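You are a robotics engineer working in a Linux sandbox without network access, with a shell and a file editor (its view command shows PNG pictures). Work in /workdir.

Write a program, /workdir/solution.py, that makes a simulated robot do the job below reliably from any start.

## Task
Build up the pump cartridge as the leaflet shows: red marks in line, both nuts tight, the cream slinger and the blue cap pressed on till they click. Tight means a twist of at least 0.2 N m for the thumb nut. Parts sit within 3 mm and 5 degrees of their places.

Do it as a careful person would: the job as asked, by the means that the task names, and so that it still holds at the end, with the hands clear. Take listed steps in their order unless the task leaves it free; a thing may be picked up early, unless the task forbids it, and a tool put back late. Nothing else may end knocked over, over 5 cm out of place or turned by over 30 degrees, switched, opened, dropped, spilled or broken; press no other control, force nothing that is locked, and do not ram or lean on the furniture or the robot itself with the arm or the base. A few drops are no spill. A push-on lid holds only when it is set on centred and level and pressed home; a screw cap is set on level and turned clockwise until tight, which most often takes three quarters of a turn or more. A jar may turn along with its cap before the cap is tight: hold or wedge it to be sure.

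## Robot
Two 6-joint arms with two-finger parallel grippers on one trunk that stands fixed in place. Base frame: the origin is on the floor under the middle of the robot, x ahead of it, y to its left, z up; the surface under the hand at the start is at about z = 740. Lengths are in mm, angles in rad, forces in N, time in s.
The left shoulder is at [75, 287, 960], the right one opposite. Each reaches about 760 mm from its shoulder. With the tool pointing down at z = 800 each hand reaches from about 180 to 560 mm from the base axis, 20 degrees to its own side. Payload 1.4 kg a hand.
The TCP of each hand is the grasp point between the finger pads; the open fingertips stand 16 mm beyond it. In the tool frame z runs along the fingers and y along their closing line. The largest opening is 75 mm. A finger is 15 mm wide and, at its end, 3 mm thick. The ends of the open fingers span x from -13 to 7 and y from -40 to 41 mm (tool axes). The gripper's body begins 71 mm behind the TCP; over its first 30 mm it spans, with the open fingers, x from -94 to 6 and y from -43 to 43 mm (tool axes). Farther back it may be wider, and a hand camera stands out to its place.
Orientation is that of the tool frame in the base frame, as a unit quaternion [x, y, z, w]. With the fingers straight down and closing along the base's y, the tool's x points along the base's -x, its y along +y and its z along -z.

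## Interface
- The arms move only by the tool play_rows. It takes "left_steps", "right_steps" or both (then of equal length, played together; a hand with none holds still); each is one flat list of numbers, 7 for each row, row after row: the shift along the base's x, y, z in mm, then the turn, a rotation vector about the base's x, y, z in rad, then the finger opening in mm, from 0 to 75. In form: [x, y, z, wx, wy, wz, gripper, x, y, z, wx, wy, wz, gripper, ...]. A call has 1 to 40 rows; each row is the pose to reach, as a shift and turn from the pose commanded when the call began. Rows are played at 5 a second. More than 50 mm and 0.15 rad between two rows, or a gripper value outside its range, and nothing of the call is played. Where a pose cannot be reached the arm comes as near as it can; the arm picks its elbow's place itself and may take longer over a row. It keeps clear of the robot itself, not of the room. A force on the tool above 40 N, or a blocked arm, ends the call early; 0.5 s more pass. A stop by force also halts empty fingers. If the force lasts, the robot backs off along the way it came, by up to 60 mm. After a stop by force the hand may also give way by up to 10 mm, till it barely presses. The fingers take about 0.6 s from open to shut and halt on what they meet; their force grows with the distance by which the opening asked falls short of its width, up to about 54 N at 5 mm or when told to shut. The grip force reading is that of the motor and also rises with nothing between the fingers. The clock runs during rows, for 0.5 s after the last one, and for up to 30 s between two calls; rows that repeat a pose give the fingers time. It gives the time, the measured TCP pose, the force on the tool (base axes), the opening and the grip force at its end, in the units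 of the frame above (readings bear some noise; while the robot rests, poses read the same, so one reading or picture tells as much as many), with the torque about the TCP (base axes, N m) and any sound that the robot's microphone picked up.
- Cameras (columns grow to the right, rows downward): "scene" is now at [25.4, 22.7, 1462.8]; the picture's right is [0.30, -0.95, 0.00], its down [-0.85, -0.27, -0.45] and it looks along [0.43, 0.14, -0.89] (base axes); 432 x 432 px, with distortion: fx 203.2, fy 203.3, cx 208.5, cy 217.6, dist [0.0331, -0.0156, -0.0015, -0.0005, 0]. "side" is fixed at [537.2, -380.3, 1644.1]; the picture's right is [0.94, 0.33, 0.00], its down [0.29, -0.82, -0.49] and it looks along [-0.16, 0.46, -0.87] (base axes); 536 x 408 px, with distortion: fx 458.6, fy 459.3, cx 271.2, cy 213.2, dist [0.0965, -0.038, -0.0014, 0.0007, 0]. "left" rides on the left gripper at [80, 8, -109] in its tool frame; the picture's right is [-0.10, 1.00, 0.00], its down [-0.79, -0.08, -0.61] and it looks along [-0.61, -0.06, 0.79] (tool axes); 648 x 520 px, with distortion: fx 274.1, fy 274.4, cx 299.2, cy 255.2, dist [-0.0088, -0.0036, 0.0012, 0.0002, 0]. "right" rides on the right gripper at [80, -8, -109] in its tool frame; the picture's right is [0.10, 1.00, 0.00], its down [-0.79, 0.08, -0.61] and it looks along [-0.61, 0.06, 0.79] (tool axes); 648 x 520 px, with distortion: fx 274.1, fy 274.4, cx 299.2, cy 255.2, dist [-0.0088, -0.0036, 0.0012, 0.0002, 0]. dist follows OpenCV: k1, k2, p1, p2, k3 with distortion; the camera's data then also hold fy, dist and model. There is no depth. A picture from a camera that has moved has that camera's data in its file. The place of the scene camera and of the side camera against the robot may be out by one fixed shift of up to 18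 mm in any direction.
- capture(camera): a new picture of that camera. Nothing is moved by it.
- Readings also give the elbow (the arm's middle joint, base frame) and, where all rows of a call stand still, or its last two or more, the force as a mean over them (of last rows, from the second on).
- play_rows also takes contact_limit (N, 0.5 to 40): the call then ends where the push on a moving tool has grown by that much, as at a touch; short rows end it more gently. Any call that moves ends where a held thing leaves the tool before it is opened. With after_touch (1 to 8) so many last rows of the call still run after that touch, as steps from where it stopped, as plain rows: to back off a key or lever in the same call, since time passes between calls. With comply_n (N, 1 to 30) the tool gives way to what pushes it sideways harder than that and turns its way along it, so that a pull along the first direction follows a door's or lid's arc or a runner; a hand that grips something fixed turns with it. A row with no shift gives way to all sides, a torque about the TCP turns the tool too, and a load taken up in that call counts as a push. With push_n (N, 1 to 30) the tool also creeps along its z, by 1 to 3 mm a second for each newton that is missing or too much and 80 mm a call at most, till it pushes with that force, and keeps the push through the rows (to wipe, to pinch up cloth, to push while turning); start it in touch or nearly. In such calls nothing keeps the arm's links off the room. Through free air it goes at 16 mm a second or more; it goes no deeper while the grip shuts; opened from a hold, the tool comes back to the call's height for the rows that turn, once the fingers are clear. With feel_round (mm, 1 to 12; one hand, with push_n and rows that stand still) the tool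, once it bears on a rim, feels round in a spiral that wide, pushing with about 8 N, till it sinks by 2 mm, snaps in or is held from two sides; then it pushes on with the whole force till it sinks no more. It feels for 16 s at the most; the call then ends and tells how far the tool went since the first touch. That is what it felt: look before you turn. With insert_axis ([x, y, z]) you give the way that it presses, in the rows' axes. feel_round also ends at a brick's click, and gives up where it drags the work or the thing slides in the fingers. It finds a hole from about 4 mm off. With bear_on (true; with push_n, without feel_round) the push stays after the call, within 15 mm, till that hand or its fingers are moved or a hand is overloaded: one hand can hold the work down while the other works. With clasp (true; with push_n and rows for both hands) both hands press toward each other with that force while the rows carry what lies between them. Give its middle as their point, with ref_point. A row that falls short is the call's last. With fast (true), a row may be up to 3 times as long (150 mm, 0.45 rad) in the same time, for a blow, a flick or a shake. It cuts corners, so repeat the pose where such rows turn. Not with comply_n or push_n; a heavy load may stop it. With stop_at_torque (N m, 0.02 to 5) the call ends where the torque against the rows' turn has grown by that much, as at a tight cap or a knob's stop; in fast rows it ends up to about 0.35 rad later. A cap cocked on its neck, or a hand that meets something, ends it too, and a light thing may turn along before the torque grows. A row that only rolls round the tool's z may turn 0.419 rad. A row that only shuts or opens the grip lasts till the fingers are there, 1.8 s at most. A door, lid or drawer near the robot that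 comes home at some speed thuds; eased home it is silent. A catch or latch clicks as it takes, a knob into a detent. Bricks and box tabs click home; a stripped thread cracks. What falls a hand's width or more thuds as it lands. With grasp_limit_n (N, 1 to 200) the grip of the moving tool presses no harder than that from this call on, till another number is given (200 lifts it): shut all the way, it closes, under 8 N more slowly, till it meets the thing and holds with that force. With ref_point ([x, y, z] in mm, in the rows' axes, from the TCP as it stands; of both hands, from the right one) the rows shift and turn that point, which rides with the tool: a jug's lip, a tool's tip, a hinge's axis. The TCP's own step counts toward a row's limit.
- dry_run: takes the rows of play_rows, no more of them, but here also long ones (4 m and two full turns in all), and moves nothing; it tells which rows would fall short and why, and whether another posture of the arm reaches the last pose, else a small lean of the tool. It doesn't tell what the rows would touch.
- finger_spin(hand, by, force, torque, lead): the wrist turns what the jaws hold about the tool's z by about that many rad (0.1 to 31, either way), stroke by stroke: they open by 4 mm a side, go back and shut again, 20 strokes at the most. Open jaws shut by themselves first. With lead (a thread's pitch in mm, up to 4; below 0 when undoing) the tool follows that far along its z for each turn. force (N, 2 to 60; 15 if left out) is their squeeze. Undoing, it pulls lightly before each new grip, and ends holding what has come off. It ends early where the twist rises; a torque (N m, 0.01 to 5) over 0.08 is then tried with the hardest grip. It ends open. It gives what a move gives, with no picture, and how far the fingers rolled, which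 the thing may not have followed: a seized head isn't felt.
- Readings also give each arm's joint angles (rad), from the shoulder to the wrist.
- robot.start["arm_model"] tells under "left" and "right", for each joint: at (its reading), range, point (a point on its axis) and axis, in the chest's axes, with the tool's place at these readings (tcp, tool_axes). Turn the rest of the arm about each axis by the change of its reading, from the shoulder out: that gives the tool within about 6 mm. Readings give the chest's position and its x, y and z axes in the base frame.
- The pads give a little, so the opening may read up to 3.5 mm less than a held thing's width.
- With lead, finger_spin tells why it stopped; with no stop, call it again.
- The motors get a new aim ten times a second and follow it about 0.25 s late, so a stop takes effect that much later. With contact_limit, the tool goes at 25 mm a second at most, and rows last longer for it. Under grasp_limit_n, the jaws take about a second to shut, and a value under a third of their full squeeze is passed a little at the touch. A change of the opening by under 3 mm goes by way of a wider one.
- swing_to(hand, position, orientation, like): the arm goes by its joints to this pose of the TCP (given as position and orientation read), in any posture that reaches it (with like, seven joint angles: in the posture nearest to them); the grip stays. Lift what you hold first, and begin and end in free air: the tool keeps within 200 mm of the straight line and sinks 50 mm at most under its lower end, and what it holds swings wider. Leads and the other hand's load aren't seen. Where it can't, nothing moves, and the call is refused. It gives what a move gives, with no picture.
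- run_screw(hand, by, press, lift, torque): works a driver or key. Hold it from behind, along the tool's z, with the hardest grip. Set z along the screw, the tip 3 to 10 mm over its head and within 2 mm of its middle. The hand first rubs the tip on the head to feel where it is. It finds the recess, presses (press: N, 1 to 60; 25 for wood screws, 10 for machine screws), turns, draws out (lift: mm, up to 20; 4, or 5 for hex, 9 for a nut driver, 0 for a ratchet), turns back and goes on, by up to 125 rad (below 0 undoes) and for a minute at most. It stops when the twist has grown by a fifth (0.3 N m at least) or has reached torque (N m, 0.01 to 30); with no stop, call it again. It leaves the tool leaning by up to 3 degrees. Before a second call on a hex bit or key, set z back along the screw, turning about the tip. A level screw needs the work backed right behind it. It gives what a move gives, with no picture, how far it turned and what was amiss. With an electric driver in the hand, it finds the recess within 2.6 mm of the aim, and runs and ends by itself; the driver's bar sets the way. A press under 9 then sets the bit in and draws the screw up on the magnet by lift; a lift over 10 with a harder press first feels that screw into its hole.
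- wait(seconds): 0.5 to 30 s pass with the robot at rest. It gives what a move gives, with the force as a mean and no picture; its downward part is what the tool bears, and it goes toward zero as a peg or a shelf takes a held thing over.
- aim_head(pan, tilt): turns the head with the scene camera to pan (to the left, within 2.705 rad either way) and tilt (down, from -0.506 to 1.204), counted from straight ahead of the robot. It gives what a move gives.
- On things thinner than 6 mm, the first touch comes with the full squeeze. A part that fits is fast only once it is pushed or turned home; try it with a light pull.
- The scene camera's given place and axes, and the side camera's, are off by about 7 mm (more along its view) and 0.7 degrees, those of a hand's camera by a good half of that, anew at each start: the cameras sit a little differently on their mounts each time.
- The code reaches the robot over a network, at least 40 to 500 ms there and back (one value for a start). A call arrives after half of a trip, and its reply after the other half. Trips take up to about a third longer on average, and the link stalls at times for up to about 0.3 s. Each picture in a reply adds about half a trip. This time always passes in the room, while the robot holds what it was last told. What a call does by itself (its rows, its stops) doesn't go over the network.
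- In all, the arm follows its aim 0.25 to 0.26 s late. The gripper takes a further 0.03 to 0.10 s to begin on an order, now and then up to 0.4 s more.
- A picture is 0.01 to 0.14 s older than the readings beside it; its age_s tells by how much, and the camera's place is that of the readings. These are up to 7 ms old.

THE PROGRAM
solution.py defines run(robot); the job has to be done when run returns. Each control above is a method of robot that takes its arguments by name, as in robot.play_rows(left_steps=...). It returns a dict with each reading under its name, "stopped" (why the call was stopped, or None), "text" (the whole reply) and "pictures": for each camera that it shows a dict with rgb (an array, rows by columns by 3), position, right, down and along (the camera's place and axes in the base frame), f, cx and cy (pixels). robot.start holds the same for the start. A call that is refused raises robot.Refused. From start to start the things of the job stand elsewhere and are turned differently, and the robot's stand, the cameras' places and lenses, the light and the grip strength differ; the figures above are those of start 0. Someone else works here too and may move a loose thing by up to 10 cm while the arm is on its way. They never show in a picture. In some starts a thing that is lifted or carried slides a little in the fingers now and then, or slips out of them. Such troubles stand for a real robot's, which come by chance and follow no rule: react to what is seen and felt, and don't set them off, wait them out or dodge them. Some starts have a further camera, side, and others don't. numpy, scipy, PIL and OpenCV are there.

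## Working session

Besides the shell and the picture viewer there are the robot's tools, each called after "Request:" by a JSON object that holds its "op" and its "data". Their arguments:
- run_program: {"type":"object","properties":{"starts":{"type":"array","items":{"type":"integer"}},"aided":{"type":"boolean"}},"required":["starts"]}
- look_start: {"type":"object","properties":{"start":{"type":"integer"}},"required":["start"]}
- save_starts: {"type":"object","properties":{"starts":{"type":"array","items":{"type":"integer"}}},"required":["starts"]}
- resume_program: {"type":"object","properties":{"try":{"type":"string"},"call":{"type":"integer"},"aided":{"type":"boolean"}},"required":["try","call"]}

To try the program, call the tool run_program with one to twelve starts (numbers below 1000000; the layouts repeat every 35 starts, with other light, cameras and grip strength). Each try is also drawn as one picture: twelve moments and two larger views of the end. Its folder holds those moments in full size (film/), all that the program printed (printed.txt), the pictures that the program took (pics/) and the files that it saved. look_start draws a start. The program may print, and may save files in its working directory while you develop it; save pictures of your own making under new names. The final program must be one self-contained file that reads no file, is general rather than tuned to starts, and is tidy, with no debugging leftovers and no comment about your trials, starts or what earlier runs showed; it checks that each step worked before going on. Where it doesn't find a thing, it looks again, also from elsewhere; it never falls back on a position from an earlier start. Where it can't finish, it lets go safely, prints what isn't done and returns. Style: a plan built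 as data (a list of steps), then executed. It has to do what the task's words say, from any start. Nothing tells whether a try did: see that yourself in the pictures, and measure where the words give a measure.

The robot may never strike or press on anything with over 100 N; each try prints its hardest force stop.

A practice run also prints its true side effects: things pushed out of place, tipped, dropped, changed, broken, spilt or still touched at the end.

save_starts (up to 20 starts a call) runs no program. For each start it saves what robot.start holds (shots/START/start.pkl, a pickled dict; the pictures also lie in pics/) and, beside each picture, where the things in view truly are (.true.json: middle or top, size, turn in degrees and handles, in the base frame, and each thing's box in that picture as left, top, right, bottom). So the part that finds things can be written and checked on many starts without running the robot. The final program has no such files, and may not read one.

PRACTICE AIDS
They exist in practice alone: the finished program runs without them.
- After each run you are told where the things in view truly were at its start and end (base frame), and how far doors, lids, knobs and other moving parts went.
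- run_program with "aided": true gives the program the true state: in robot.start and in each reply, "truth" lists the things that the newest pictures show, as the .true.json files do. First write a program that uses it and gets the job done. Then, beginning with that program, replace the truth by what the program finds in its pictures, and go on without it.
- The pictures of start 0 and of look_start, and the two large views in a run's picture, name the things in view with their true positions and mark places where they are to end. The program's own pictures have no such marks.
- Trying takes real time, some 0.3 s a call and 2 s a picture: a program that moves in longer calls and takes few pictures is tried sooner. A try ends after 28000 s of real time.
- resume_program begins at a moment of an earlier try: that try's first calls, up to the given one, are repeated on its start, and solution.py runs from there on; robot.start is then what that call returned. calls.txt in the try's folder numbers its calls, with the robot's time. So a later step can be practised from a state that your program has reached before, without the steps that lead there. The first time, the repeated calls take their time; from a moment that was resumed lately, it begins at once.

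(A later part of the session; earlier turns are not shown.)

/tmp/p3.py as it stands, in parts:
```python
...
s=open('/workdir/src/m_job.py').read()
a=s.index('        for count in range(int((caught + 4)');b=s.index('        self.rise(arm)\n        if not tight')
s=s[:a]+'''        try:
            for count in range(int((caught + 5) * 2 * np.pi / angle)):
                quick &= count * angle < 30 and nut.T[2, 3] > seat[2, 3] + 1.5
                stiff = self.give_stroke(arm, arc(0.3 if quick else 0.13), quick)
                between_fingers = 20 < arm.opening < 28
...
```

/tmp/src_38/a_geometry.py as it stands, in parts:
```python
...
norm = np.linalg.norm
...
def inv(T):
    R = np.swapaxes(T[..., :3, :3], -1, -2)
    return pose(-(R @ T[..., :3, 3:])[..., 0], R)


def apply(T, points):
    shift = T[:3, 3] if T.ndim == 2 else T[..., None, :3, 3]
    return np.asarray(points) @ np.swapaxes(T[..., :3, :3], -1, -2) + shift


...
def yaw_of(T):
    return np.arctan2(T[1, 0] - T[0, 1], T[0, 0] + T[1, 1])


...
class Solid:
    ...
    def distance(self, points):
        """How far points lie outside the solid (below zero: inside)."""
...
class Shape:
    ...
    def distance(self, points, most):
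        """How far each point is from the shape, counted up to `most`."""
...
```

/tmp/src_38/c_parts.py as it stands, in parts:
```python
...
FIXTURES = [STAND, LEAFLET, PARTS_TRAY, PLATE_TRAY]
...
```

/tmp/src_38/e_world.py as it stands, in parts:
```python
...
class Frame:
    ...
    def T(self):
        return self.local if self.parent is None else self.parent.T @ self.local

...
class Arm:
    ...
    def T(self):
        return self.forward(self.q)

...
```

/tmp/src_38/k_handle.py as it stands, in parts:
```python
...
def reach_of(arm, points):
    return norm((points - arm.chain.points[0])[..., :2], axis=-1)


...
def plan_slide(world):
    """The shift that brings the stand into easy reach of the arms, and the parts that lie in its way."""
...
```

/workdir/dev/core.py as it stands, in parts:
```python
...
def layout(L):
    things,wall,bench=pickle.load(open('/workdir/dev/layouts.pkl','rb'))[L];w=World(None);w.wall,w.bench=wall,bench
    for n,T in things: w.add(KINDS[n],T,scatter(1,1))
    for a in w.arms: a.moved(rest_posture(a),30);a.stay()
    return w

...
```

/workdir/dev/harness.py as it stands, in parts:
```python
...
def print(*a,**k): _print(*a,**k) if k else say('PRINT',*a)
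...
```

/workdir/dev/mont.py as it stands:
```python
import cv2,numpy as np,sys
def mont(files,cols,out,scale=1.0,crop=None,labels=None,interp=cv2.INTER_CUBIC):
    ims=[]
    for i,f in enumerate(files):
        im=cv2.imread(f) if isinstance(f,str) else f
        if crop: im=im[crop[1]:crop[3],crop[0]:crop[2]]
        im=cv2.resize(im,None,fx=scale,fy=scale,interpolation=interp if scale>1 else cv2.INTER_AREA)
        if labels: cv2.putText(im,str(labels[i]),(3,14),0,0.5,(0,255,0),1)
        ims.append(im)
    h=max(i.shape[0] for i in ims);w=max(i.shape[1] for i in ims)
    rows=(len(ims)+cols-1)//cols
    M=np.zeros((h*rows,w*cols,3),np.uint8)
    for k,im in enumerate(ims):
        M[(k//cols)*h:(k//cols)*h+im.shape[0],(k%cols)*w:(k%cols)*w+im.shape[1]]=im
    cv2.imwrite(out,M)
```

```bash
cd /workdir; cat src/j_survey.py; sed -n 155,270p src/e_world.py
```

```text
# ---------------------------------------------------------------- taking stock of the bench

# Where the cameras go for a view of the whole bench: x, y, z, and the tool's yaw and pitch in degrees.
OUTLOOKS = {"left": [(260, 200, 1000, -60, 5), (230, 60, 1020, -25, -5), (330, 20, 1010, -15, 15),
                     (400, 150, 1010, -10, 15), (420, 330, 1010, 0, 15), (390, 480, 1010, 10, 15),
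                     (335, 590, 1010, 32, 14), (230, 500, 1030, 10, -5), (220, 290, 1030, 0, -10)],
            "right": [(220, -290, 1030, 0, -10), (420, -290, 1010, 0, 15), (400, -150, 1010, 10, 15),
                      (330, -20, 1010, 15, 15), (230, -60, 1020, 25, -5), (260, -200, 1000, 60, 5)]}
LOOSE_PARTS = [PLATES, ROTORS, [NUT, NUT, BUSH], [SLINGER], [CAP], [VALVE], [SHORT_VANE] * 2,
               [LONG_VANE] * 2, [WASHER] * 2, [PIN] * 2]


def sweep(world):
    """Pictures of the whole bench from both hands."""
    pictures = []
    for arm in world.arms:
        world.other(arm).withdraw()
        for x, y, z, yaw, pitch in OUTLOOKS[arm.name] * (arm.held is None):
            T = flat(x, y, z, yaw * DEG) @ turn(Y, -pitch * DEG) @ DOWN @ pose(-arm.chain.mount[:3, 3])
            arm.travel(arm.chain.inverse(T), 2)
            pictures.append(arm.look())
            sight_fixtures(world, pictures[-1], np.array([x + 120, y, TABLE]))
    world.right.withdraw()
    return pictures


def replay(world, pictures):
    """Go through earlier pictures, with the model's arms put where they were for each."""
    now = [(arm.q, arm.opening) for arm in world.arms]
    for picture in pictures:
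        for arm, posture in zip(world.arms, picture.postures):
            arm.moved(*posture)
        picture.arm.slacken(0)
        world.place(picture, picture.arm)
        yield picture
    for arm, posture in zip(world.arms, now):
        arm.moved(*posture)


def common_rays(pictures):
    """Features that two of the pictures show: the numbers of these two, and the ray in each camera's frame."""
    sift, pairs, rays = cv2.SIFT_create(500, contrastThreshold=0.015), [], []
    found = [sift.detectAndCompute(p.rgb, 1 - widened(p.cover(p.grippers), 15)) for p in pictures]
    for (a, (points, marks)), (b, (others, other_marks)) in combinations(enumerate(found), 2):
        if min(len(points), len(others)) > 1 and pictures[a].distance(pictures[b].T[:3, 3]) < 230:
            matches = [best for best, next_best in cv2.BFMatcher().knnMatch(marks, other_marks, 2)
                       if best.distance < 0.7 * next_best.distance]
            pairs += [(a, b)] * len(matches)
            rays += [(pictures[a].ray(points[m.queryIdx].pt), pictures[b].ray(others[m.trainIdx].pt)) for m in matches]
    return np.reshape(pairs, (-1, 2)).astype(int).T, np.reshape(rays, (-1, 2, 3, 1)).swapaxes(0, 1)


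def learn_wrist(arm, pictures):
    """Learn how the camera sits from the fingertips, then the wrist's offsets from making common rays meet."""
    world, wrist = arm.world, np.r_[arm.columns][arm.WRIST]
    for picture in replay(world, pictures[:3]):
        world.sight(picture, arm, arm, Fingertips(arm.opening))
    pairs, rays = common_rays(pictures)
    q = np.array([arm.q + arm.error(arm.q) for _ in replay(world, pictures)])

    def misses(offsets):
        cameras = (arm.chain.forward(q + np.r_[0, 0, 0, offsets]) @ arm.camera.local)[pairs]
        one, other = (cameras[..., :3, :3] @ rays)[..., 0]
        across = unit(np.cross(cameras[1, :, :3, 3] - cameras[0, :, :3, 3], one))
        return np.r_[(across * other).sum(1), 0.02 * offsets]

    offsets = np.zeros(3)
    for scale in (0.05, 0.02, 0.008):
        offsets = least_squares(misses, offsets, loss="cauchy", f_scale=scale).x
    world.measure(np.eye(len(world.P))[wrist], offsets, np.full(3, (0.7 + 30 / (len(pairs[0]) + 1)) * DEG))


def find_fixture(world, kind, pictures, area):
    """The pictures don't agree yet, so the stand is sought in single ones."""
    best = Finding()
    known = [thing.body for thing in world.things if thing.kind.colour is not WOOD]
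    for spot in islice(spots(kind, pictures, known, area), 4):
        singles = [[view.picture] for view in best_views(pictures, spot[:3, 3], 100, [], 3)]
        for some in singles if kind is STAND else [pictures]:
            best = max(best, identify([kind], spot, some, world.bodies(), 15))
            if best.merit > (0.62 if kind is STAND else 0.4):
                return best
    return best


def by_nearness(world, point):
    """The arms that hold nothing, the one nearer to the point first."""
    return sorted((arm for arm in world.arms if not arm.held), key=lambda arm: norm(arm.chain.points[0] - point))


def follow_tray(world, picture, tray):
    """See whether a tray has been pushed a little, and with it all that lies on it."""
    for thing in world.things:
        if thing.parent is None and thing.kind not in FIXTURES and floor_under([thing.centre], [tray.body]) > TABLE:
            thing.attach(tray)
    doubt = world.P.copy()
    tray.loosen(scatter((12, 12, 0), (0, 0, 5)))
    if world.sight(picture, picture.arm, tray, tray.shape).quality < 0.45:
        world.P = doubt


def sight_fixtures(world, picture, point):
    for thing in world.things:
        if thing.kind in (STAND, PARTS_TRAY, PLATE_TRAY) and norm(thing.centre - point) < thing.shape.radius + 70:
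            fit = world.sight(picture, picture.arm, thing, thing.shape)
            if thing.kind is not STAND and fit.seen > 400 and fit.quality < 0.2:
                follow_tray(world, picture, thing)


def close_looks(world, point, diameter, elevations=(75, 40, 40)):
    """Pictures of a place from near by and from several sides."""
    pictures = []
    for arm in by_nearness(world, point):
        world.other(arm).make_room(point)
        for elevation in elevations[len(pictures):]:
            picture = arm.look_at(ring(point, diameter + 15), elevation, floor=TABLE + 75,
                                  taken=[taken.T[:3, 3] for taken in pictures])
            if picture:
                sight_fixtures(world, picture, point)
                pictures.append(picture)
        if len(pictures) == len(elevations):
            break
    return pictures


def work_area(world):
    """The cells of the grid that lie on the bench, in an arm's reach and not under the leaflet."""
    leaflet, = world.all(LEAFLET)
    x, y, _ = np.moveaxis(apply(inv(leaflet.T), GRID), -1, 0)
    beside = (x < -leaflet.kind.size[0] / 2 - 10) | (np.abs(y) > leaflet.kind.size[1] / 2 + 15)
    return world.bench & beside & np.any([within(arm.chain.points[0], 770) for arm in world.arms], axis=0)


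def find_loose(world, kinds, pictures, area=True, least=0.18):
    """Add those of some kinds of one colour that the world model lacks and the pictures show."""
    def clearest_spot(pictures, area):
        known = [thing.body for thing in world.things if thing.kind.colour is not WOOD]
        return next(spots(kinds[0], pictures, known, work_area(world) & area), None) if pictures else None

    def is_taken(point):
        return any(thing.shape.hull.distance(apply(inv(thing.T), [point])) < 3
                   for thing in world.things if thing.kind in kinds)

    def accept(finding):
        gap = gap_below(finding.kind.shape, finding.T, world.bodies())
        if finding.kind in missing and gap > -4 and not is_taken(apply(finding.T, finding.kind.shape.centre)):
            missing.remove(finding.kind)
            world.add(finding.kind, raised(finding.T, -min(gap, 3)), scatter(3, 3)).proof = finding.proof

    missing, doubtful = list(kinds), []
    for thing in world.things:
        if thing.kind in missing:
            missing.remove(thing.kind)
    for _ in range(len(missing) + 3):
        spot = clearest_spot(pictures, area) if missing else None
        if spot is None:
            break
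        point, sought = spot[:3, 3], list(dict.fromkeys(missing))
        area = area & ~within(point, np.clip(kinds[0].size[1] + 5, 16, 40))
        if is_taken(point):
            continue
        finding = identify(sought, spot, pictures, world.bodies())
        if finding.merit < 0.45 or tilt_of(finding.T) > 0.1:
            close = close_looks(world, point, kinds[0].size[0])
            spot = clearest_spot(close, within(point, 50))
            closer = Finding() if spot is None else identify(sought, spot, close, world.bodies(), 8)
            finding = closer if closer.merit > min(finding.merit, 0.6) - 0.2 else finding
        if finding.merit > 0.35:
            accept(finding)
        elif finding.merit > least:
            doubtful.append(finding)
    for finding in sorted(doubtful, reverse=True):
        accept(finding)


def find_fixtures(world, pictures):
    world.start_afresh()
    for arm in world.arms:
        learn_wrist(arm, [picture for picture in pictures if picture.arm is arm])
    for kind in FIXTURES:
        area = bench_outline(list(replay(world, pictures)))
        for thing in world.things:
            area &= norm(GRID - thing.centre, axis=2) > 150
        finding = find_fixture(world, kind, pictures, area)
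        if finding.merit < 0.25:
            raise Trouble(f"the {kind.name} is not to be seen")
        T = flat(*finding.T[:2, 3], TABLE, yaw_of(finding.T))
        thing = world.add(kind, T, scatter((10, 10, 0.1), (0.02, 0.02, 2)))
        for picture in replay(world, sorted(pictures, key=lambda picture: picture.distance(thing.centre))):
            world.sight(picture, picture.arm, thing, thing.shape, 0.45 if kind is STAND else 0.3)
    stand, pictures = world.stand, list(replay(world, pictures))
    either_way = [(STAND, T) for T in stand.T @ turn(Z, angles(2))]
    if recognise(either_way, scatter(1, 0.5), pictures, []).T[:3, 0] @ stand.T[:3, 0] < 0:
        stand.reframe(turn(Z, np.pi))
    world.bench = bench_outline(pictures)
    outline = GRID[world.bench > 0][:, :2].astype(np.float32)
    square = turn(Z, wrap(cv2.minAreaRect(outline)[2] * DEG, np.pi / 2))
    world.wall = square @ pose((0, (outline @ square[:2, 1]).min() + 5, 0))


def find_nested(world, kind, pictures):
    """Add the parts of a kind that stand in the parts tray's holders, looking closely where the pictures don't do."""
    def recognised(pictures):
        return recognise([(kind, tray.T @ nest)], scatter((1.5, 1.5, 0.5), 1), pictures, world.bodies(), False)

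    tray, = world.all(PARTS_TRAY)
    for nest in NESTS.get(kind, ()):
        point = apply(tray.T @ nest, kind.shape.centre)
        if len(world.all(kind)) < 2 and all(norm(thing.centre - point) > 20 for thing in world.all(kind)):
            finding = recognised(pictures)
            if finding.merit < 0.25:
                finding = recognised(close_looks(world, point, 20, (45, 45)))
            if finding.merit > 0.25:
                world.add(kind, finding.T, scatter(2, 2))


def find_parts(world, pictures):
    for kind in NESTS:
        find_nested(world, kind, pictures)
    for kinds in LOOSE_PARTS:
        find_loose(world, kinds, pictures)


def within(point, radius):
    return norm(GRID[..., :2] - point[:2], axis=2) < radius


def seek_stand(world):
    """Find the stand again after it has moved a little."""
    stand = world.stand
    pictures = close_looks(world, stand.T[:3, 3], 240, (70, 50))
    for spot in islice(spots(STAND, pictures, [], within(stand.centre, 140)), 1 if pictures else 0):
        finding = identify([STAND], spot, pictures, [], 10)
        if finding.merit > 0.3:
            yaw = yaw_of(stand.T) + wrap(yaw_of(finding.T) - yaw_of(stand.T), np.pi)
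            stand.reset(flat(*finding.T[:2, 3], TABLE, yaw), scatter((3, 3, 0.1), (0.02, 0.02, 1.5)))
            world.sight(pictures[-1], pictures[-1].arm, stand, stand.shape)


def seek(world, kind, point):
    """Look for a part round the place where it was last, in ever wider circles."""
    kinds, = [kinds for kinds in LOOSE_PARTS if kind in kinds]
    point, count = np.r_[point[:2], TABLE + 15], len(world.all(kind))
    find_nested(world, kind, [])
    for diameter in kind.size[0] + np.array([60, 220]):
        pictures = len(world.all(kind)) == count and close_looks(world, point, diameter, (75, 50, 50))
        if pictures:
            find_loose(world, kinds, pictures, within(point, diameter / 2 + 20), 0.3)
        if norm(q - self.q) > 0.0015:
            self.slacken(0.9 * np.exp(-norm(q - self.q) / 0.5))
        self.q, self.opening = q, opening


class World:
    """A Kalman filter over the errors of both arms and the poses of all things found."""

    def __init__(self, robot):
        self.arms = self.left, self.right = Hand(self, "left"), Hand(self, "right")
        self.robot, self.wall, self.bench = robot, flat(0, -425, 0), None
        self.lost, self.misses, self.clicks = [], [], 0
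        self.start_afresh()

    def start_afresh(self):
        self.P, self.owners, self.things = np.zeros((0, 0)), [], []
        for arm in self.arms:
            arm.enrol()

    def enrol(self, owner, covariance):
        columns = slice(len(self.P), len(self.P) + len(covariance))
        self.P = np.pad(self.P, (0, len(covariance)))
        self.P[columns, columns] = covariance
        self.owners.append(owner)
        return columns

    def add(self, kind, T, covariance):
        self.things.append(Thing(self, kind, T, covariance))
        return self.things[-1]

    def lose(self, thing):
        """Note that a thing has to be looked for again."""
        self.lost.append((thing.kind, thing.centre))
        if thing.kind is not STAND:
            self.things.remove(thing)

    def listen(self, reply):
        """Count the parts that are heard to snap in, less those that pop out again."""
        for line in reply["text"].splitlines():
            if line.startswith("heard"):
                self.clicks = max(self.clicks + line.count("snap") - line.count("pop"), 0)

    @property
    def stand(self):
        return self.things[0]

    @property
    def holder(self):
        """The arm that holds something, if any."""
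        return next((arm for arm in self.arms if arm.held), None)

    def all(self, kind):
        return [thing for thing in self.things if thing.kind is kind]

    def other(self, arm):
        return self.right if arm is self.left else self.left

    def bodies(self, *without):
        return [thing.body for thing in self.things if thing not in without]

    def obstacles(self, *without):
        """The room, and all things that no hand holds."""
        return self.bodies(self.left.held, self.right.held, *without) + [(WALL, self.wall), BASE_PLATE]

    def learn(self, J, pull, gain):
        spread = self.P @ J.T
        self.P -= spread @ gain @ spread.T
        self.P = (self.P + self.P.T) / 2
        for owner in self.owners:
            owner.correct(spread[owner.columns] @ pull)

    def measure(self, J, surprise, noise):
        """Take in that the quantities which move as J says are larger than thought by `surprise`."""
        gain = np.linalg.inv(J @ self.P @ J.T + np.diag(np.square(noise)))
        self.learn(J, gain @ surprise, gain)

    def rest(self, thing):
        """Take in that a thing stands or lies level on the table or on a tray, if it seems to."""
        T, corners = thing.T, thing.shape.corners
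        up = unit(np.where(np.abs(T[2, :3]) < 0.1, 0, T[2, :3]))
        if up @ T[2, :3] > 0.995 and (np.count_nonzero(up) == 1 or thing.kind.alike == ROUND and up[2] == 0):
            floor = TABLE + 15 * (apply(T, corners)[:, 2].min() > TABLE + 7.5)
            J, lean = np.kron(np.eye(2), T[:3, :3]) @ thing.motion(), np.cross(T[:3, :3] @ up, Z)
            self.measure(J[2:5], np.r_[floor - (corners @ up).min() - T[2, 3], lean[:2]], (0.15, 0.001, 0.001))

    def place(self, picture, arm):
        picture.T, picture.grippers = arm.camera.T, [arm.body, self.other(arm).body]

    def sight(self, picture, arm, frame, shape, least=0.45):
        """Find a shape where the picture should show it and, if it is there, learn from that."""
        self.place(picture, arm)
        T = frame.T
        J = frame.motion() - adjoint(inv(T) @ picture.T) @ arm.camera.motion()
        prior = J @ self.P @ J.T + scatter(0.08, 0.08)
        doubt = np.sqrt(np.trace(prior[:3, :3]) + shape.radius ** 2 * np.trace(prior[3:, 3:]))
        view = View(picture, apply(T, shape.centre), shape.radius + 2 * doubt, [*self.bodies(frame), BASE_PLATE])
        view.screens = [screen for screen in view.screens if not np.allclose(screen[1], inv(T))]
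        motion = view.outline(shape, T)[4]
        if len(motion) < 8:
            return Fit(T, np.zeros((6, 6)), 0, 0)
        reach = 2.5 * np.sqrt(np.percentile(((motion @ prior) * motion).sum(1), 80))
        guesses = [T]
        if reach > 3:
            turns = (0,) if reach < 15 else (0, -4, 4, -8, 8)
            guesses += [nudged(shape, turned, prior, [view], [view.slide(shape, turned, min(reach, 70))[0]])
                        for turned in T @ turn(Z, np.array(turns) * DEG)]
        fit = max((align(shape, T, prior, [view], min(reach, 3 + reach / 5), T=guess) for guess in guesses),
                  key=lambda fit: fit.matched)
        d = untwist(inv(T) @ fit.T)
        pull = np.linalg.solve(prior, d)
        if d @ pull > 40:
            fit.matched = 0
        if fit.quality >= least:
            self.learn(J, pull, np.linalg.solve(np.eye(6) + fit.information @ prior, fit.information))
            self.place(picture, arm)
        return fit
```

```bash
cd /workdir/dev; cat harness.py; cat > t70.py <<'EOF'
from core import *
for L in range(35):
    w=layout(L);s=w.stand;r=[reach_of(a,s.centre) for a in w.arms];a=w.arms[int(np.argmin(r))]
    out=s.centre-a.chain.points[0];rel=(np.degrees(yaw_of(s.T)-np.arctan2(out[1],out[0]))+90)%180-90
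    sh,parts=plan_slide(w) if min(r)>=460 else (np.zeros(3),[])
    gaps={t.kind.name:round(float(t.shape.distance(apply(inv(t.T)@s.T,s.shape.cloud)).min())) for t in w.things[1:] if t.kind in FIXTURES}
    print(L,s.T[:2,3].round(),np.round(r),'rel',round(rel),sh[:2],round(norm(sh)),len(parts),list(gaps.values()))
EOF
python t70.py
```

```text
"""dev: logging wrapper round the real program"""

import traceback
LOG=open('log.txt','a');T0=time.time();N=[0];TRUTH={};CALLS=[]
def say(*a): print(f'{N[0]:4d}',*[np.round(x,2) if isinstance(x,(np.ndarray,float)) else x for x in a],file=LOG,flush=True)
class Spy:
    def __init__(s,r): s.r=r;s.start=r.start;s.Refused=r.Refused
    def __reduce__(s): return (int,())
    def __getattr__(s,name):
        def f(**kw):
            if time.time()-T0>LIMIT[0] or os.path.exists('/workdir/STOP'): raise TimeUp()
            r=getattr(s.r,name)(**kw);N[0]+=1
            ex=[l for l in r['text'].split('\n') if not l.startswith(('left_','right_','time','chest','head','stops so'))and 'allow' not in l]
            if name!='capture' and (ex or r['stopped']): say('!!',name,r['stopped'],ex)
            if r.get('truth') and name=='capture': TRUTH['now']=r['truth']
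            return r
        return f
def truth(kind):
    tr=TRUTH.get('now',[]);st=[t for t in tr if 'stand' in t['name']]
    if not st: return None
    S=inv(flat(*st[0]['centre'][:2],740,st[0]['yaw']*DEG))
    return [(apply(S,t['centre'])[:2].round(1).tolist(),t['foot_top_z'][0]-740,round(wrap(t['yaw']-st[0]['yaw'],360)),t['tilt']) for t in tr if (kind is None or t['name']==kind.name or kind.name.split()[-1]==t['name'].split()[-1] and kind in (WASHER,VALVE,CAP,SLINGER)) and norm(apply(S,t['centre'])[:2])<70]
os.makedirs('d',exist_ok=True)
_look=Hand.look
def look(s):
    p=_look(s);p.n=N[0];cv2.imwrite(f'd/{p.n:04d}.jpg',p.rgb[...,::-1],[1,97,cv2.IMWRITE_JPEG_SAMPLING_FACTOR,cv2.IMWRITE_JPEG_SAMPLING_FACTOR_444]);keep(s.world,p,'look',s.T[:3,3]);return p
def keep(s,p,name,c): pickle.dump((p.T,p.focal,p.middle,p.distortion,TRUTH.get('now'),[(t.kind.name,t.T) for t in s.things],[(a.opening,a.T) for a in s.arms],name,c),open(f'd/{p.n:04d}.pkl','wb'))
Hand.look=look
_sight=World.sight
def sight(s,picture,arm,frame,shape,least=.45):
    before=inv(arm.camera.T)@frame.T;f=_sight(s,picture,arm,frame,shape,least)
    if s.bench is not None and least<9:
        name=frame.kind.name if isinstance(frame,Thing) else 'fingers';c=apply(f.T,shape.centre)
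        say('   see',arm.name[0],name,f'q={f.quality:.2f} n={f.seen:.0f} d={picture.distance(c):.0f}',(untwist(inv(before)@inv(arm.camera.T)@frame.T)/np.repeat([1,DEG],3)).round(1))
        keep(s,picture,name,apply(frame.T,shape.centre))
    return f
World.sight=sight
_play=Hand.play
def play(s,postures,*a,**k):
    g=s.goal
    try: return _play(s,postures,*a,**k)
    except Stopped as e:
        if 'torque grew' not in str(e) and 'held thing' not in str(e): pickle.dump((s,g,postures),open(f'stop_{N[0]:04d}.pkl','wb'))
        raise
    finally: CALLS.append((N[0],s.name,s.chain.inverse(s.command),s.q,s.force,s.torque,s.goal,s.held and s.held.kind.name))
Hand.play=play
_settle=Hand.settle
def settle(s,*a,**k):
    r=_settle(s,*a,**k);say('   settle',s.name[0],s.T[:3,3]-s.forward(s.goal)[:3,3],'bias',(s.bias*np.repeat([1,1000],3)).round(1));return r
Hand.settle=settle
def trace(name,fmt=lambda a,r:''):
    owner,_,attr=name.rpartition('.');g=getattr(globals()[owner],attr) if owner else globals()[attr]
    def f(*a,**k):
        t=time.process_time()
        try: r=g(*a,**k)
        except Trouble as e: say(name,'TROUBLE',e);raise
        say(name,fmt(a,r),f'[{time.process_time()-t:.1f}s]');return r
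    setattr(globals()[owner],attr,f) if owner else globals().__setitem__(attr,f)
def lean(T): return round(180-tilt_of(T)/DEG)
trace('identify',lambda a,r:f'{a[1][:3,3]} {r.kind and r.kind.name} {r.merit:.2f} tilt {r.kind and round(tilt_of(r.T)/DEG)} proof {r.proof:.0f}')
trace('tell_way_round',lambda a,r:f'{a[1].proof:.0f} {yaw_of(a[1].T)/DEG:.0f} tilt {tilt_of(a[1].T)/DEG:.0f} true {ab(a[1].kind)}')
trace('find_nested',lambda a,r:f'{a[1].name} {len(a[0].all(a[1]))}')
trace('Fitter.choose_grip',lambda a,r:f'{a[1].kind.name} at {a[2][:3,3].round()} cost {r[0]:.2f} '+(f'{r[1].name} w={r[2].width} lean={lean(a[2]@r[2].G)}' if r[1] else ''))
trace('close_on',lambda a,r:f'{a[0].opening} of {a[2].width}')
for n in ('follow_tray','pass_on','sweep','Hand.back_off','Fitter.press','Fitter.tighten','Fitter.line_up'): trace(n)
trace('drag',lambda a,r:f'{a[1].kind.name} cost {a[2].cost:.2f} at {apply(a[2].G,PAD).round()} lean {lean(a[0].T)} shift {a[3].round()}')
trace('set_down',lambda a,r:f'{a[1][:3,3].round()}')
trace('close_looks',lambda a,r:f'{a[1].round()} {a[2]} {[p.n for p in r]}')
trace('seek',lambda a,r:f'{a[1].name} {[(t.centre.round(),round(tilt_of(t.T)/DEG)) for t in a[0].all(a[1])]} true {ab(a[1])}')
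trace('seek_stand',lambda a,r:f'{a[0].stand.centre.round()} {yaw_of(a[0].stand.T)/DEG:.0f} true {ab(STAND)}')
trace('plan_slide',lambda a,r:f'{r[0]} {[t.kind.name for t in r[1]]}')
trace('slide_stand',lambda a,r:f'{a[0].stand.centre.round()}')
trace('Fitter.tap',lambda a,r:f'{a[4]} aim {a[5][:2].round(1)} {r[0].round(1)} {r[1].round(1)} F {a[1].force}')
trace('Fitter.lower',lambda a,r:f'{a[0].offset(a[1].held,a[2]).round(1)} lean {lean(a[1].T)} {a[1].name}')
trace('Fitter.start_thread',lambda a,r:f'{a[1].held.T[2,3]-838:.1f}')
trace('improvised',lambda a,r:f'{a[1].kind.name} '+(f'{r.cost[0]:.1f} open {r.opening[0]:.0f} lean {lean(a[1].T@r.G[0])} at {apply(r.G[0],PAD).round()} across {r.G[0][:3,1].round(1)}' if len(r) else ''))
_tight=Fitter.is_tight
def is_tight(s,arm,arc):
    arm.look();y0=truth(NUT);n=len(CALLS);r=_tight(s,arm,arc);arm.look()
    say('is_tight',r,[round(c[5][2]*100) for c in CALLS[n:]],arm.opening,'yaw',[t[2] for t in y0 or []],[t[2] for t in truth(NUT) or []]);return r
Fitter.is_tight=is_tight
trace('stroke',lambda a,r:f'{a[0].name} {r[0]:.1f} {r[2]:.1f}')
trace('Fitter.bear_down',lambda a,r:f'{a[0].world.clicks} {a[1].force}')
trace('Fitter.inspect',lambda a,r:f'{np.round(r,2)} {[p.n for p in a[2]]} {truth(a[1].kind)}')
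def ab(k): return [(t['centre'],t['yaw'],t['tilt']) for t in TRUTH.get('now',[]) if t['name']==k.name or k.name.split()[-1]==t['name'].split()[-1] and k in (WASHER,VALVE,CAP,SLINGER,STAND)]
class TimeUp(Exception): pass
LIMIT=[1e9]
_print=print
def print(*a,**k): _print(*a,**k) if k else say('PRINT',*a)
def checkpoint(f,tag):
    pickle.dump((f,N[0]),open(f'ck_{N[0]:04d}.pkl','wb'));say('==== checkpoint',tag,f'real {time.time()-T0:.0f}s cpu {time.process_time():.0f}s')
def restore(robot,path):
    f,N[0]=pickle.load(open(path,'rb'));f.world.robot=robot;return f
def guarded(main):
    def run(robot):
        try: main(Spy(robot))
        except Exception: traceback.print_exc(file=LOG);_print(traceback.format_exc()[-200:])
        finally: pickle.dump(CALLS,open('calls.pkl','wb'));say(f'end real {time.time()-T0:.0f}s cpu {time.process_time():.0f}s')
    return runTraceback (most recent call last):
  File "/workdir/dev/t70.py", line 6, in <module>
    gaps={t.kind.name:round(float(t.shape.distance(apply(inv(t.T)@s.T,s.shape.cloud)).min())) for t in w.things[1:] if t.kind in FIXTURES}
                                  ~~~~~~~~~~~~~~~~^^^^^^^^^^^^^^^^^^^^^^^^^^^^^^^^^^^
TypeError: Shape.distance() missing 1 required positional argument: 'most'
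```

```bash
cd /workdir/dev; sed -i 's/s.shape.cloud)).min/s.shape.cloud),200).min/' t70.py; python t70.py; sed -n 1,118p ../src/g_clear.py; grep -n "^def \|^class \|^[A-Z_]* =\|    def " ../src/a_geometry.py ../src/b_robot.py | cut -d: -f3- | cut -c1-130
```

```text
0 [396.  71.] [407. 501.] rel 19 [0. 0.] 0 0 [117, 73, 90]
1 [566. 100.] [544. 645.] rel -56 [-130  -30] 133 1 [52, 68, 110]
2 [438. 153.] [406. 590.] rel -23 [0. 0.] 0 0 [101, 68, 85]
3 [561. 158.] [521. 679.] rel -56 [-110   40] 117 1 [73, 74, 94]
4 [603. 111.] [575. 681.] rel 87 [-260   10] 260 2 [69, 27, 125]
5 [524. 233.] [469. 707.] rel 6 [-180    0] 180 1 [90, 181, 40]
6 [496. 224.] [443. 682.] rel 3 [0. 0.] 0 0 [134, 114, 106]
7 [631.  74.] [614. 683.] rel -79 [-260   10] 260 1 [54, 46, 126]
8 [478. 135.] [449. 603.] rel 90 [0. 0.] 0 0 [54, 32, 119]
9 [524.  35.] [534. 572.] rel 45 [-130   10] 130 0 [28, 19, 155]
10 [526. 184.] [480. 672.] rel -69 [-80 -40] 89 1 [108, 108, 87]
11 [558. 165.] [516. 681.] rel 6 [-150   20] 151 1 [71, 55, 141]
12 [498.  97.] [483. 591.] rel 10 [-90 -20] 92 0 [88, 79, 113]
13 [419. 189.] [376. 607.] rel 18 [0. 0.] 0 0 [119, 138, 93]
14 [616.  75.] [600. 671.] rel 21 [-240  -10] 240 1 [58, 72, 137]
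15 [611. 284.] [551. 803.] rel 9 [-250  -30] 252 2 [71, 125, 26]
16 [520. 303.] [460. 758.] rel 78 [  0 -20] 20 0 [78, 129, 41]
17 [471. 264.] [413. 698.] rel 12 [0. 0.] 0 0 [88, 154, 86]
18 [594. 178.] [548. 717.] rel 59 [-100   20] 102 0 [76, 95, 54]
19 [566. 117.] [538. 656.] rel 72 [-190  -50] 196 1 [44, 81, 61]
20 [404. 194.] [360. 602.] rel -79 [0. 0.] 0 0 [184, 68, 118]
21 [517. 111.] [495. 615.] rel 21 [-100  -70] 122 1 [42, 111, 117]
22 [392. 139.] [369. 550.] rel -49 [0. 0.] 0 0 [200, 108, 61]
23 [424.  97.] [417. 539.] rel 63 [0. 0.] 0 0 [200, 16, 186]
24 [369. 189.] [328. 578.] rel 18 [0. 0.] 0 0 [165, 186, 26]
25 [274. 170.] [250. 516.] rel 24 [0. 0.] 0 0 [200, 110, 100]
26 [341.  77.] [359. 470.] rel 46 [0. 0.] 0 0 [200, 68, 165]
27 [515. 203.] [465. 678.] rel -61 [-70 -20] 73 0 [111, 69, 93]
28 [360. 192.] [319. 576.] rel -60 [0. 0.] 0 0 [200, 64, 117]
29 [447.  36.] [468. 513.] rel 38 [-20  10] 22 0 [158, 32, 178]
30 [491. 149.] [457. 622.] rel -75 [0. 0.] 0 0 [68, 129, 27]
31 [606. 229.] [551. 760.] rel 0 [-170    0] 170 1 [72, 165, 59]
32 [427. 248.] [371. 660.] rel -70 [0. 0.] 0 0 [123, 107, 69]
33 [408. 150.] [379. 569.] rel 57 [0. 0.] 0 0 [200, 146, 58]
34 [524.  68.] [519. 592.] rel -28 [-90  20] 92 1 [62, 28, 116]


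# ---------------------------------------------------------------- keeping clear

RANDOM = np.random.default_rng(0)
RAISED_POSTURE = np.array([0, -0.5, 1.5, 1.3, 1.57, 0])
CUTS = np.array(FINGER)[::-1].T

# Balls as x, y, z, radius, and the share of the opening by which they move along y.
HAND_CORNERS = np.array([(*corner, -1 if corner[2] == TIP else 1, side / 2) for side in (1, -1)
                         for solid in finger(side, 0) for corner in solid.high]
                        + [(*corner, 3, 0) for corner in GRIPPER_BODY[0].corners]
                        + [(x, y, z, 1, 0) for x, z in CAMERA_BOX for y in (-21, 0, 21)]
                        + [(88, y, -120, 13, 0) for y in (-9, 9)] + [(x, 0, -120, 13, 0) for x in (10, 35, 60)]
                        + [(-44, 0, -130, 45, 0)])
TIP_CORNERS = HAND_CORNERS[HAND_CORNERS[:, 2] == TIP]
HAND_BALLS = np.array([(x, side * y, z, radius, side * share) for side in (1, -1) for x, y, z, radius, share in (
    (-2, 1.5, 8, 11, 0.5), (-9, 4, -11, 21, 0.5), (-22, 9, -37, 31, 0.5), (-60, 12, -58, 32, 0.5),
    (-18, 16, -80, 38, 0), (-68, 16, -80, 38, 0))]
    + [(88, 0, -120, 29, 0), (38, 0, -118, 28, 0), (-44, 0, -128, 44, 0)])
COLUMNS = np.array([(60, y, z, 62) for y in (300, -300) for z in (880, 950)]
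                   + [(0, 0, z, 55) for z in range(900, 1500, 80)])


def spread(balls, opening):
    """The middles of the balls for an opening, or for each of many."""
    return balls[:, :3] + np.multiply.outer(np.multiply.outer(opening, balls[:, 4]), Y)


def box_distance(*outside):
    outside = np.stack(np.broadcast_arrays(*outside))
    return np.sqrt((np.maximum(outside, 0) ** 2).sum(0)) + np.minimum(outside.max(0), 0)


def hand_distance(points, shut, wide):
    """How far points in the tool's frame are from a hand whose fingers move between two openings."""
    x, y, z = points[..., 0], np.abs(points[..., 1]), points[..., 2]
    back, inside, outside = (np.interp(z, CUTS[0], CUTS[k]) for k in (1, 3, 4))
    fingers = box_distance(np.maximum(0.76 * (back - x), x - 7),
                           np.maximum(shut / 2 + inside - y, y - wide / 2 - outside), np.maximum(z - TIP, -70 - z))
    return np.minimum(fingers, np.maximum.reduce([np.abs(x + 43) - 54, y - 46, np.abs(z + 127) - 66]))


def hand_gap(tools, shut, wide, bodies, most=5.0, floor=TABLE):
    """The least gap, counted up to `most`, between the hand at each of the poses and the table or the bodies."""
    shut, wide = (np.broadcast_to(opening, len(tools)) for opening in (shut, wide))
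    corners = apply(tools, spread(HAND_CORNERS, wide))
    gap = (corners[..., 2] - floor - HAND_CORNERS[:, 3]).min(1, initial=most)
    for shape, T in bodies:
        balls = apply(inv(T) @ tools, spread(HAND_BALLS, wide))
        rough = shape.hull.distance(balls.reshape(-1, 3)).reshape(balls.shape[:2]) - HAND_BALLS[:, 3]
        close = np.flatnonzero((rough.min(1) < most + 8) & (gap > -2))
        for some in np.split(close, range(100, len(close), 100)) if len(close) else ():
            faces = shape.distance(apply(inv(T), corners[some]), 50) - HAND_CORNERS[:, 3]
            edges = hand_distance(apply(inv(tools[some]) @ T, shape.cloud), shut[some, None], wide[some, None])
            gap[some] = np.minimum.reduce([gap[some], faces.min(1), edges.min(1)])
    return gap


def link_balls(arm, q):
    """Balls round the upper arm (three), the forearm (three) and the wrist (two), for each posture."""
    p = np.moveaxis(arm.chain.frames(q)[1], -2, 0)
    middles = [p[k] + share * (p[k + 1] - p[k]) for k, share in
               ((1, 0.35), (1, 0.68), (1, 1), (2, 0.25), (2, 0.5), (2, 0.75), (3, 0), (3, 1))]
    return np.stack(middles, -2), np.array([45, 45, 65, 70, 62, 55, 58, 58])


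def hand_balls(arm, q, opening):
    balls = HAND_BALLS
    if arm.held:
        size, centre = arm.held.kind.size, arm.held.shape.centre
        counts = np.ceil(size / 27).astype(int)
        middles = centre + ((np.array(list(np.ndindex(*counts))) + 0.5) / counts - 0.5) * size
        balls = np.r_[balls, [(*middle, norm(size / counts) / 2, 0) for middle in apply(arm.held.local, middles)]]
    return apply(arm.forward(q), spread(balls, opening)), balls[:, 3]


def ball_gap(one, other):
    """The least gap between two sets of balls, for each posture."""
    gaps = norm(one[0][..., :, None, :] - other[0][..., None, :, :], axis=-1) - one[1][:, None] - other[1]
    return gaps.min((-1, -2))


def body_gap(balls, bodies):
    """The least gap between balls and the table or the hulls of bodies, for each posture."""
    points = balls[0].reshape(-1, 3)
    distance = np.min([points[:, 2] - TABLE] + [shape.hull.distance(apply(inv(T), points)) for shape, T in bodies], 0)
    return (distance.reshape(balls[0].shape[:-1]) - balls[1]).min(-1)


def arm_gap(arm, q, opening):
    """How far the arm's links keep from the room, and its hand from the robot's trunk and its own arm."""
    links, sizes = link_balls(arm, q)
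    tools = arm.chain.forward(q)
    hand = apply(tools, spread(HAND_CORNERS, opening)), HAND_CORNERS[:, 3]
    return np.minimum.reduce([
        body_gap((links[..., 1:, :], sizes[1:]), arm.world.obstacles()),
        body_gap((hand[0] + 50 * Z, hand[1] + 5), [(BASE_PLATE[0], flat(0, 0, 50))]),
        ball_gap(hand, (COLUMNS[:, :3], COLUMNS[:, 3] + 8)),
        ball_gap((links[..., 3:, :], sizes[3:]), (COLUMNS[:, :3], COLUMNS[:, 3])),
        ball_gap(hand, (links[..., :5, :], sizes[:5])),
        ball_gap((links, sizes), (COLUMNS[4:, :3], COLUMNS[4:, 3]))])


def mutual_gap(arm, q, other, p, hands=True):
    """How far one arm at q keeps from the other at p; the hands may be left to a finer test."""
    links, far_links = link_balls(arm, q), link_balls(other, p)
    hand, far_hand = hand_balls(arm, q, arm.opening), hand_balls(other, p, other.opening)
    gaps = [ball_gap(links, far_links) - 55, ball_gap(links, far_hand) - 40, ball_gap(hand, far_links) - 40]
    return np.minimum.reduce(gaps + [ball_gap(hand, far_hand)] * hands)


def free_gap(arm, q, opening):
    """How much air there is round the whole arm and what it holds."""
    other = arm.world.other(arm)
    return np.minimum.reduce([arm_gap(arm, q, opening) + 12, mutual_gap(arm, q, other, other.q),
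                              body_gap(hand_balls(arm, q, opening), arm.world.obstacles())])

DEG = np.pi / 180
def rot(vector):
def rotvec(R):
def pose(p=(0, 0, 0), R=np.eye(3)):
def turn(axis, angle):
def flat(x, y, z, yaw=0.0):
def inv(T):
def apply(T, points):
def twist(d):
def untwist(T):
def skew(v):
def adjoint(T):
def between(A, B, shares):
def shifted(T, shift):
def raised(T, height):
def yaw_of(T):
def tilt_of(T):
def wrap(angle, period=2 * np.pi):
def unit(v):
def circle(diameter, x=0.0, y=0.0):
def oblong(length, width, radius=0.0, x=0.0, y=0.0):
def angles(count):
def ring(centre, diameter):
def scatter(shift, angle, axes=np.eye(4)):
def rim(outline, z, step):
class Solid:
    def __init__(self, outline, z0, z1, top=None, bores=(), pits=(), sockets=(), soft=0.15):
    def _list_edges(self, outlines, hollows):
        def add(points, kind, one, other):
    def edges(self, eye):
    def hides(self, points, eye, grow):
    def distance(self, points):
class Shape:
    def __init__(self, *solids):
    def cloud(self):
    def skin(self):
    def hull(self):
    def edges(self, eye):
    def hides(self, points, eye, grow):
    def distance(self, points, most):
TABLE = 740.0
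CLEAR_HEIGHT = TABLE + 135
TIP = 16.0
PAD = np.array([0.8, 0, TIP - 4])
DOWN = turn(Y, np.pi)
WIDEST = 75.0
CAMERA = np.array([80.0, 7.8, -109.0])
CAMERA_BOX = [(70, -118), (91, -102), (107, -122), (86, -138)]
MID_POSTURE = np.array([0.4, 0.5, 1.5, 0.9, 1.57, 0.0])
FINGER = [(TIP, -5.4, 7, -0.1, 2.85), (-10.8, -28.5, 7, 0.6, 7.65), (-35, -50.2, 7, 2.25, 17.5), (-54, -90, 7, 4, 25),
GRIPPER_BODY = [Solid(oblong(102, 86, x=-43), -101, -64), Solid(circle(62, x=-44), -190, -101)]
BASE_PLATE = Shape(Solid(oblong(336, 886), 790, 860)), pose()
WALL = Shape(Solid(oblong(2400, 400, y=-200), 700, 1700))
def finger(side, opening):
def gripper(opening):
class Fingertips(Shape):
    def __init__(self, opening):
    def edges(self, eye):
class Chain:
    def __init__(self, side):
    def frames(self, q):
    def forward(self, q):
    def inverse(self, T):
    def room(self, q):
    def jacobian(self, q):
    def weight(self, q, held=None):
```

```bash
cd /workdir/dev; grep -H "slide_stand\|plan_slide\|seek_stand" ../runs/035*/log.txt | cut -c9-200; cat cl.py
```

```text
035_start246/log.txt:  51 plan_slide [-130  -30    0] ['short vane'] [3.8s]
035_start246/log.txt:  64 plan_slide [-130  -30    0] [] [3.7s]
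035_start246/log.txt:  74 slide_stand [501.  80. 795.] [1.2s]
035_start246/log.txt:  78 seek_stand [524.  95. 795.] -51 true [([524.0, 95.0, 794.0], -51.0, 0)] [2.2s]
035_start246/log.txt:  78 plan_slide [-130  -20    0] ['thick stator ring'] [3.9s]
035_start246/log.txt:  91 plan_slide [-130  -20    0] [] [3.9s]
035_start246/log.txt: 101 slide_stand [403.  84. 795.] [1.2s]
035_start246/log.txt: 105 seek_stand [409.  89. 795.] -45 true [([413.0, 90.0, 794.0], -45.0, 0)] [3.0s]
035_start249/log.txt:  69 plan_slide [-120  120    0] ['short vane'] [4.0s]
035_start249/log.txt:  82 plan_slide [-170   40    0] ['blue cap'] [3.6s]
035_start249/log.txt:  95 plan_slide [-170   40    0] [] [3.9s]
035_start249/log.txt: 105 slide_stand [446. 148. 795.] [1.4s]
035_start249/log.txt: 110 seek_stand [452. 142. 795.] 65 true [([454.0, 142.0, 794.0], 65.0, 0)] [1.8s]
035_start260/log.txt:  51 plan_slide [-260  -40    0] ['end cover', 'thick stator ring'] [3.6s]
035_start260/log.txt:  64 plan_slide [-260  -40    0] ['end cover'] [3.7s]
035_start260/log.txt:  78 plan_slide [-260  -40    0] [] [3.8s]
035_start260/log.txt:  88 slide_stand [546. 274. 795.] [1.1s]
035_start260/log.txt:  92 seek_stand [544. 292. 795.] 31 true [([546.0, 292.0, 794.0], 32.0, 0)] [2.1s]
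035_start260/log.txt:  92 plan_slide [-210 -120    0] [] [3.7s]
035_start260/log.txt: 103 slide_stand [488. 252. 795.] [1.2s]
035_start260/log.txt: 107 seek_stand [498. 228. 795.] -12 true [([498.0, 230.0, 794.0], -12.0, 0)] [1.7s]
035_start272/log.txt:  69 plan_slide [-70 -20   0] [] [3.7s]
035_start272/log.txt:  79 slide_stand [459. 191. 795.] [1.3s]
035_start272/log.txt:  84 seek_stand [465. 196. 795.] 113 true [([468.0, 196.0, 794.0], 113.0, 0)] [1.8s]
035_start274/log.txt:  45 plan_slide [-20  20   0] [] [3.7s]
035_start274/log.txt:  55 slide_stand [434.  42. 795.] [1.5s]
035_start274/log.txt:  59 seek_stand [436.  36. 795.] 176 true [([436.0, 35.0, 794.0], 176.0, 0)] [1.9s]
035_start276/log.txt:  58 plan_slide [-180    0    0] ['end cover'] [3.8s]
035_start276/log.txt:  72 plan_slide [-170    0    0] [] [3.8s]
035_start276/log.txt:  82 slide_stand [547. 227. 795.] [1.1s]
035_start276/log.txt:  86 seek_stand [543. 209. 795.] -40 true [([541.0, 209.0, 794.0], -40.0, 0)] [2.0s]
035_start276/log.txt:  86 plan_slide [-20  20   0] [] [3.7s]
035_start276/log.txt:  96 slide_stand [529. 229. 795.] [1.1s]
035_start276/log.txt: 100 seek_stand [528. 224. 795.] -40 true [([527.0, 222.0, 794.0], -40.0, 0)] [2.3s]
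035_start276/log.txt: 100 plan_slide [-50  10   0] ['red valve'] [3.7s]
035_start276/log.txt: 114 plan_slide [-50  10   0] [] [3.7s]
035_start276/log.txt: 124 slide_stand [488. 246. 795.] [1.1s]
035_start276/log.txt: 128 seek_stand [499. 262. 795.] -8 true [([499.0, 261.0, 794.0], -8.0, 0)] [1.9s]
035_start279/log.txt:  51 plan_slide [-90  20   0] ['blue cap'] [3.9s]
035_start279/log.txt:  64 plan_slide [-90  20   0] [] [3.5s]
035_start279/log.txt:  74 slide_stand [442.  90. 795.] [1.4s]
035_start279/log.txt:  78 seek_stand [447.  91. 795.] 128 true [([449.0, 94.0, 794.0], 128.0, 0)] [2.2s]
import sys;sys.path.insert(0,'/workdir/dev')
from core import *
np.set_printoptions(suppress=True,precision=1,linewidth=200)
C=pickle.load(open(f'/workdir/runs/{sys.argv[1]}/calls.pkl','rb'))
f=lambda v,p=1:' '.join(f'{x:.{p}f}' for x in v)
for spec in sys.argv[2:]:
  a,b=map(int,spec.split('-'));T0=None
  for n,name,cq,q,F,M,goal,held in C:
    if a<=n<=b:
        ch=Chain(1 if name=='left' else -1);T,K=ch.forward(q),ch.forward(cq);T0=T if T0 is None else T0
        print(n,name[0],'d',f(T[:3,3]-T0[:3,3]),'yaw',f([yaw_of(T@inv(T0))],2),'| lead',f(K[:3,3]-T[:3,3]),f([yaw_of(K@inv(T))],3),'F',f(F,0),'Mz',f(M[2:],2),'lean',round(180-tilt_of(T)/DEG))
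```

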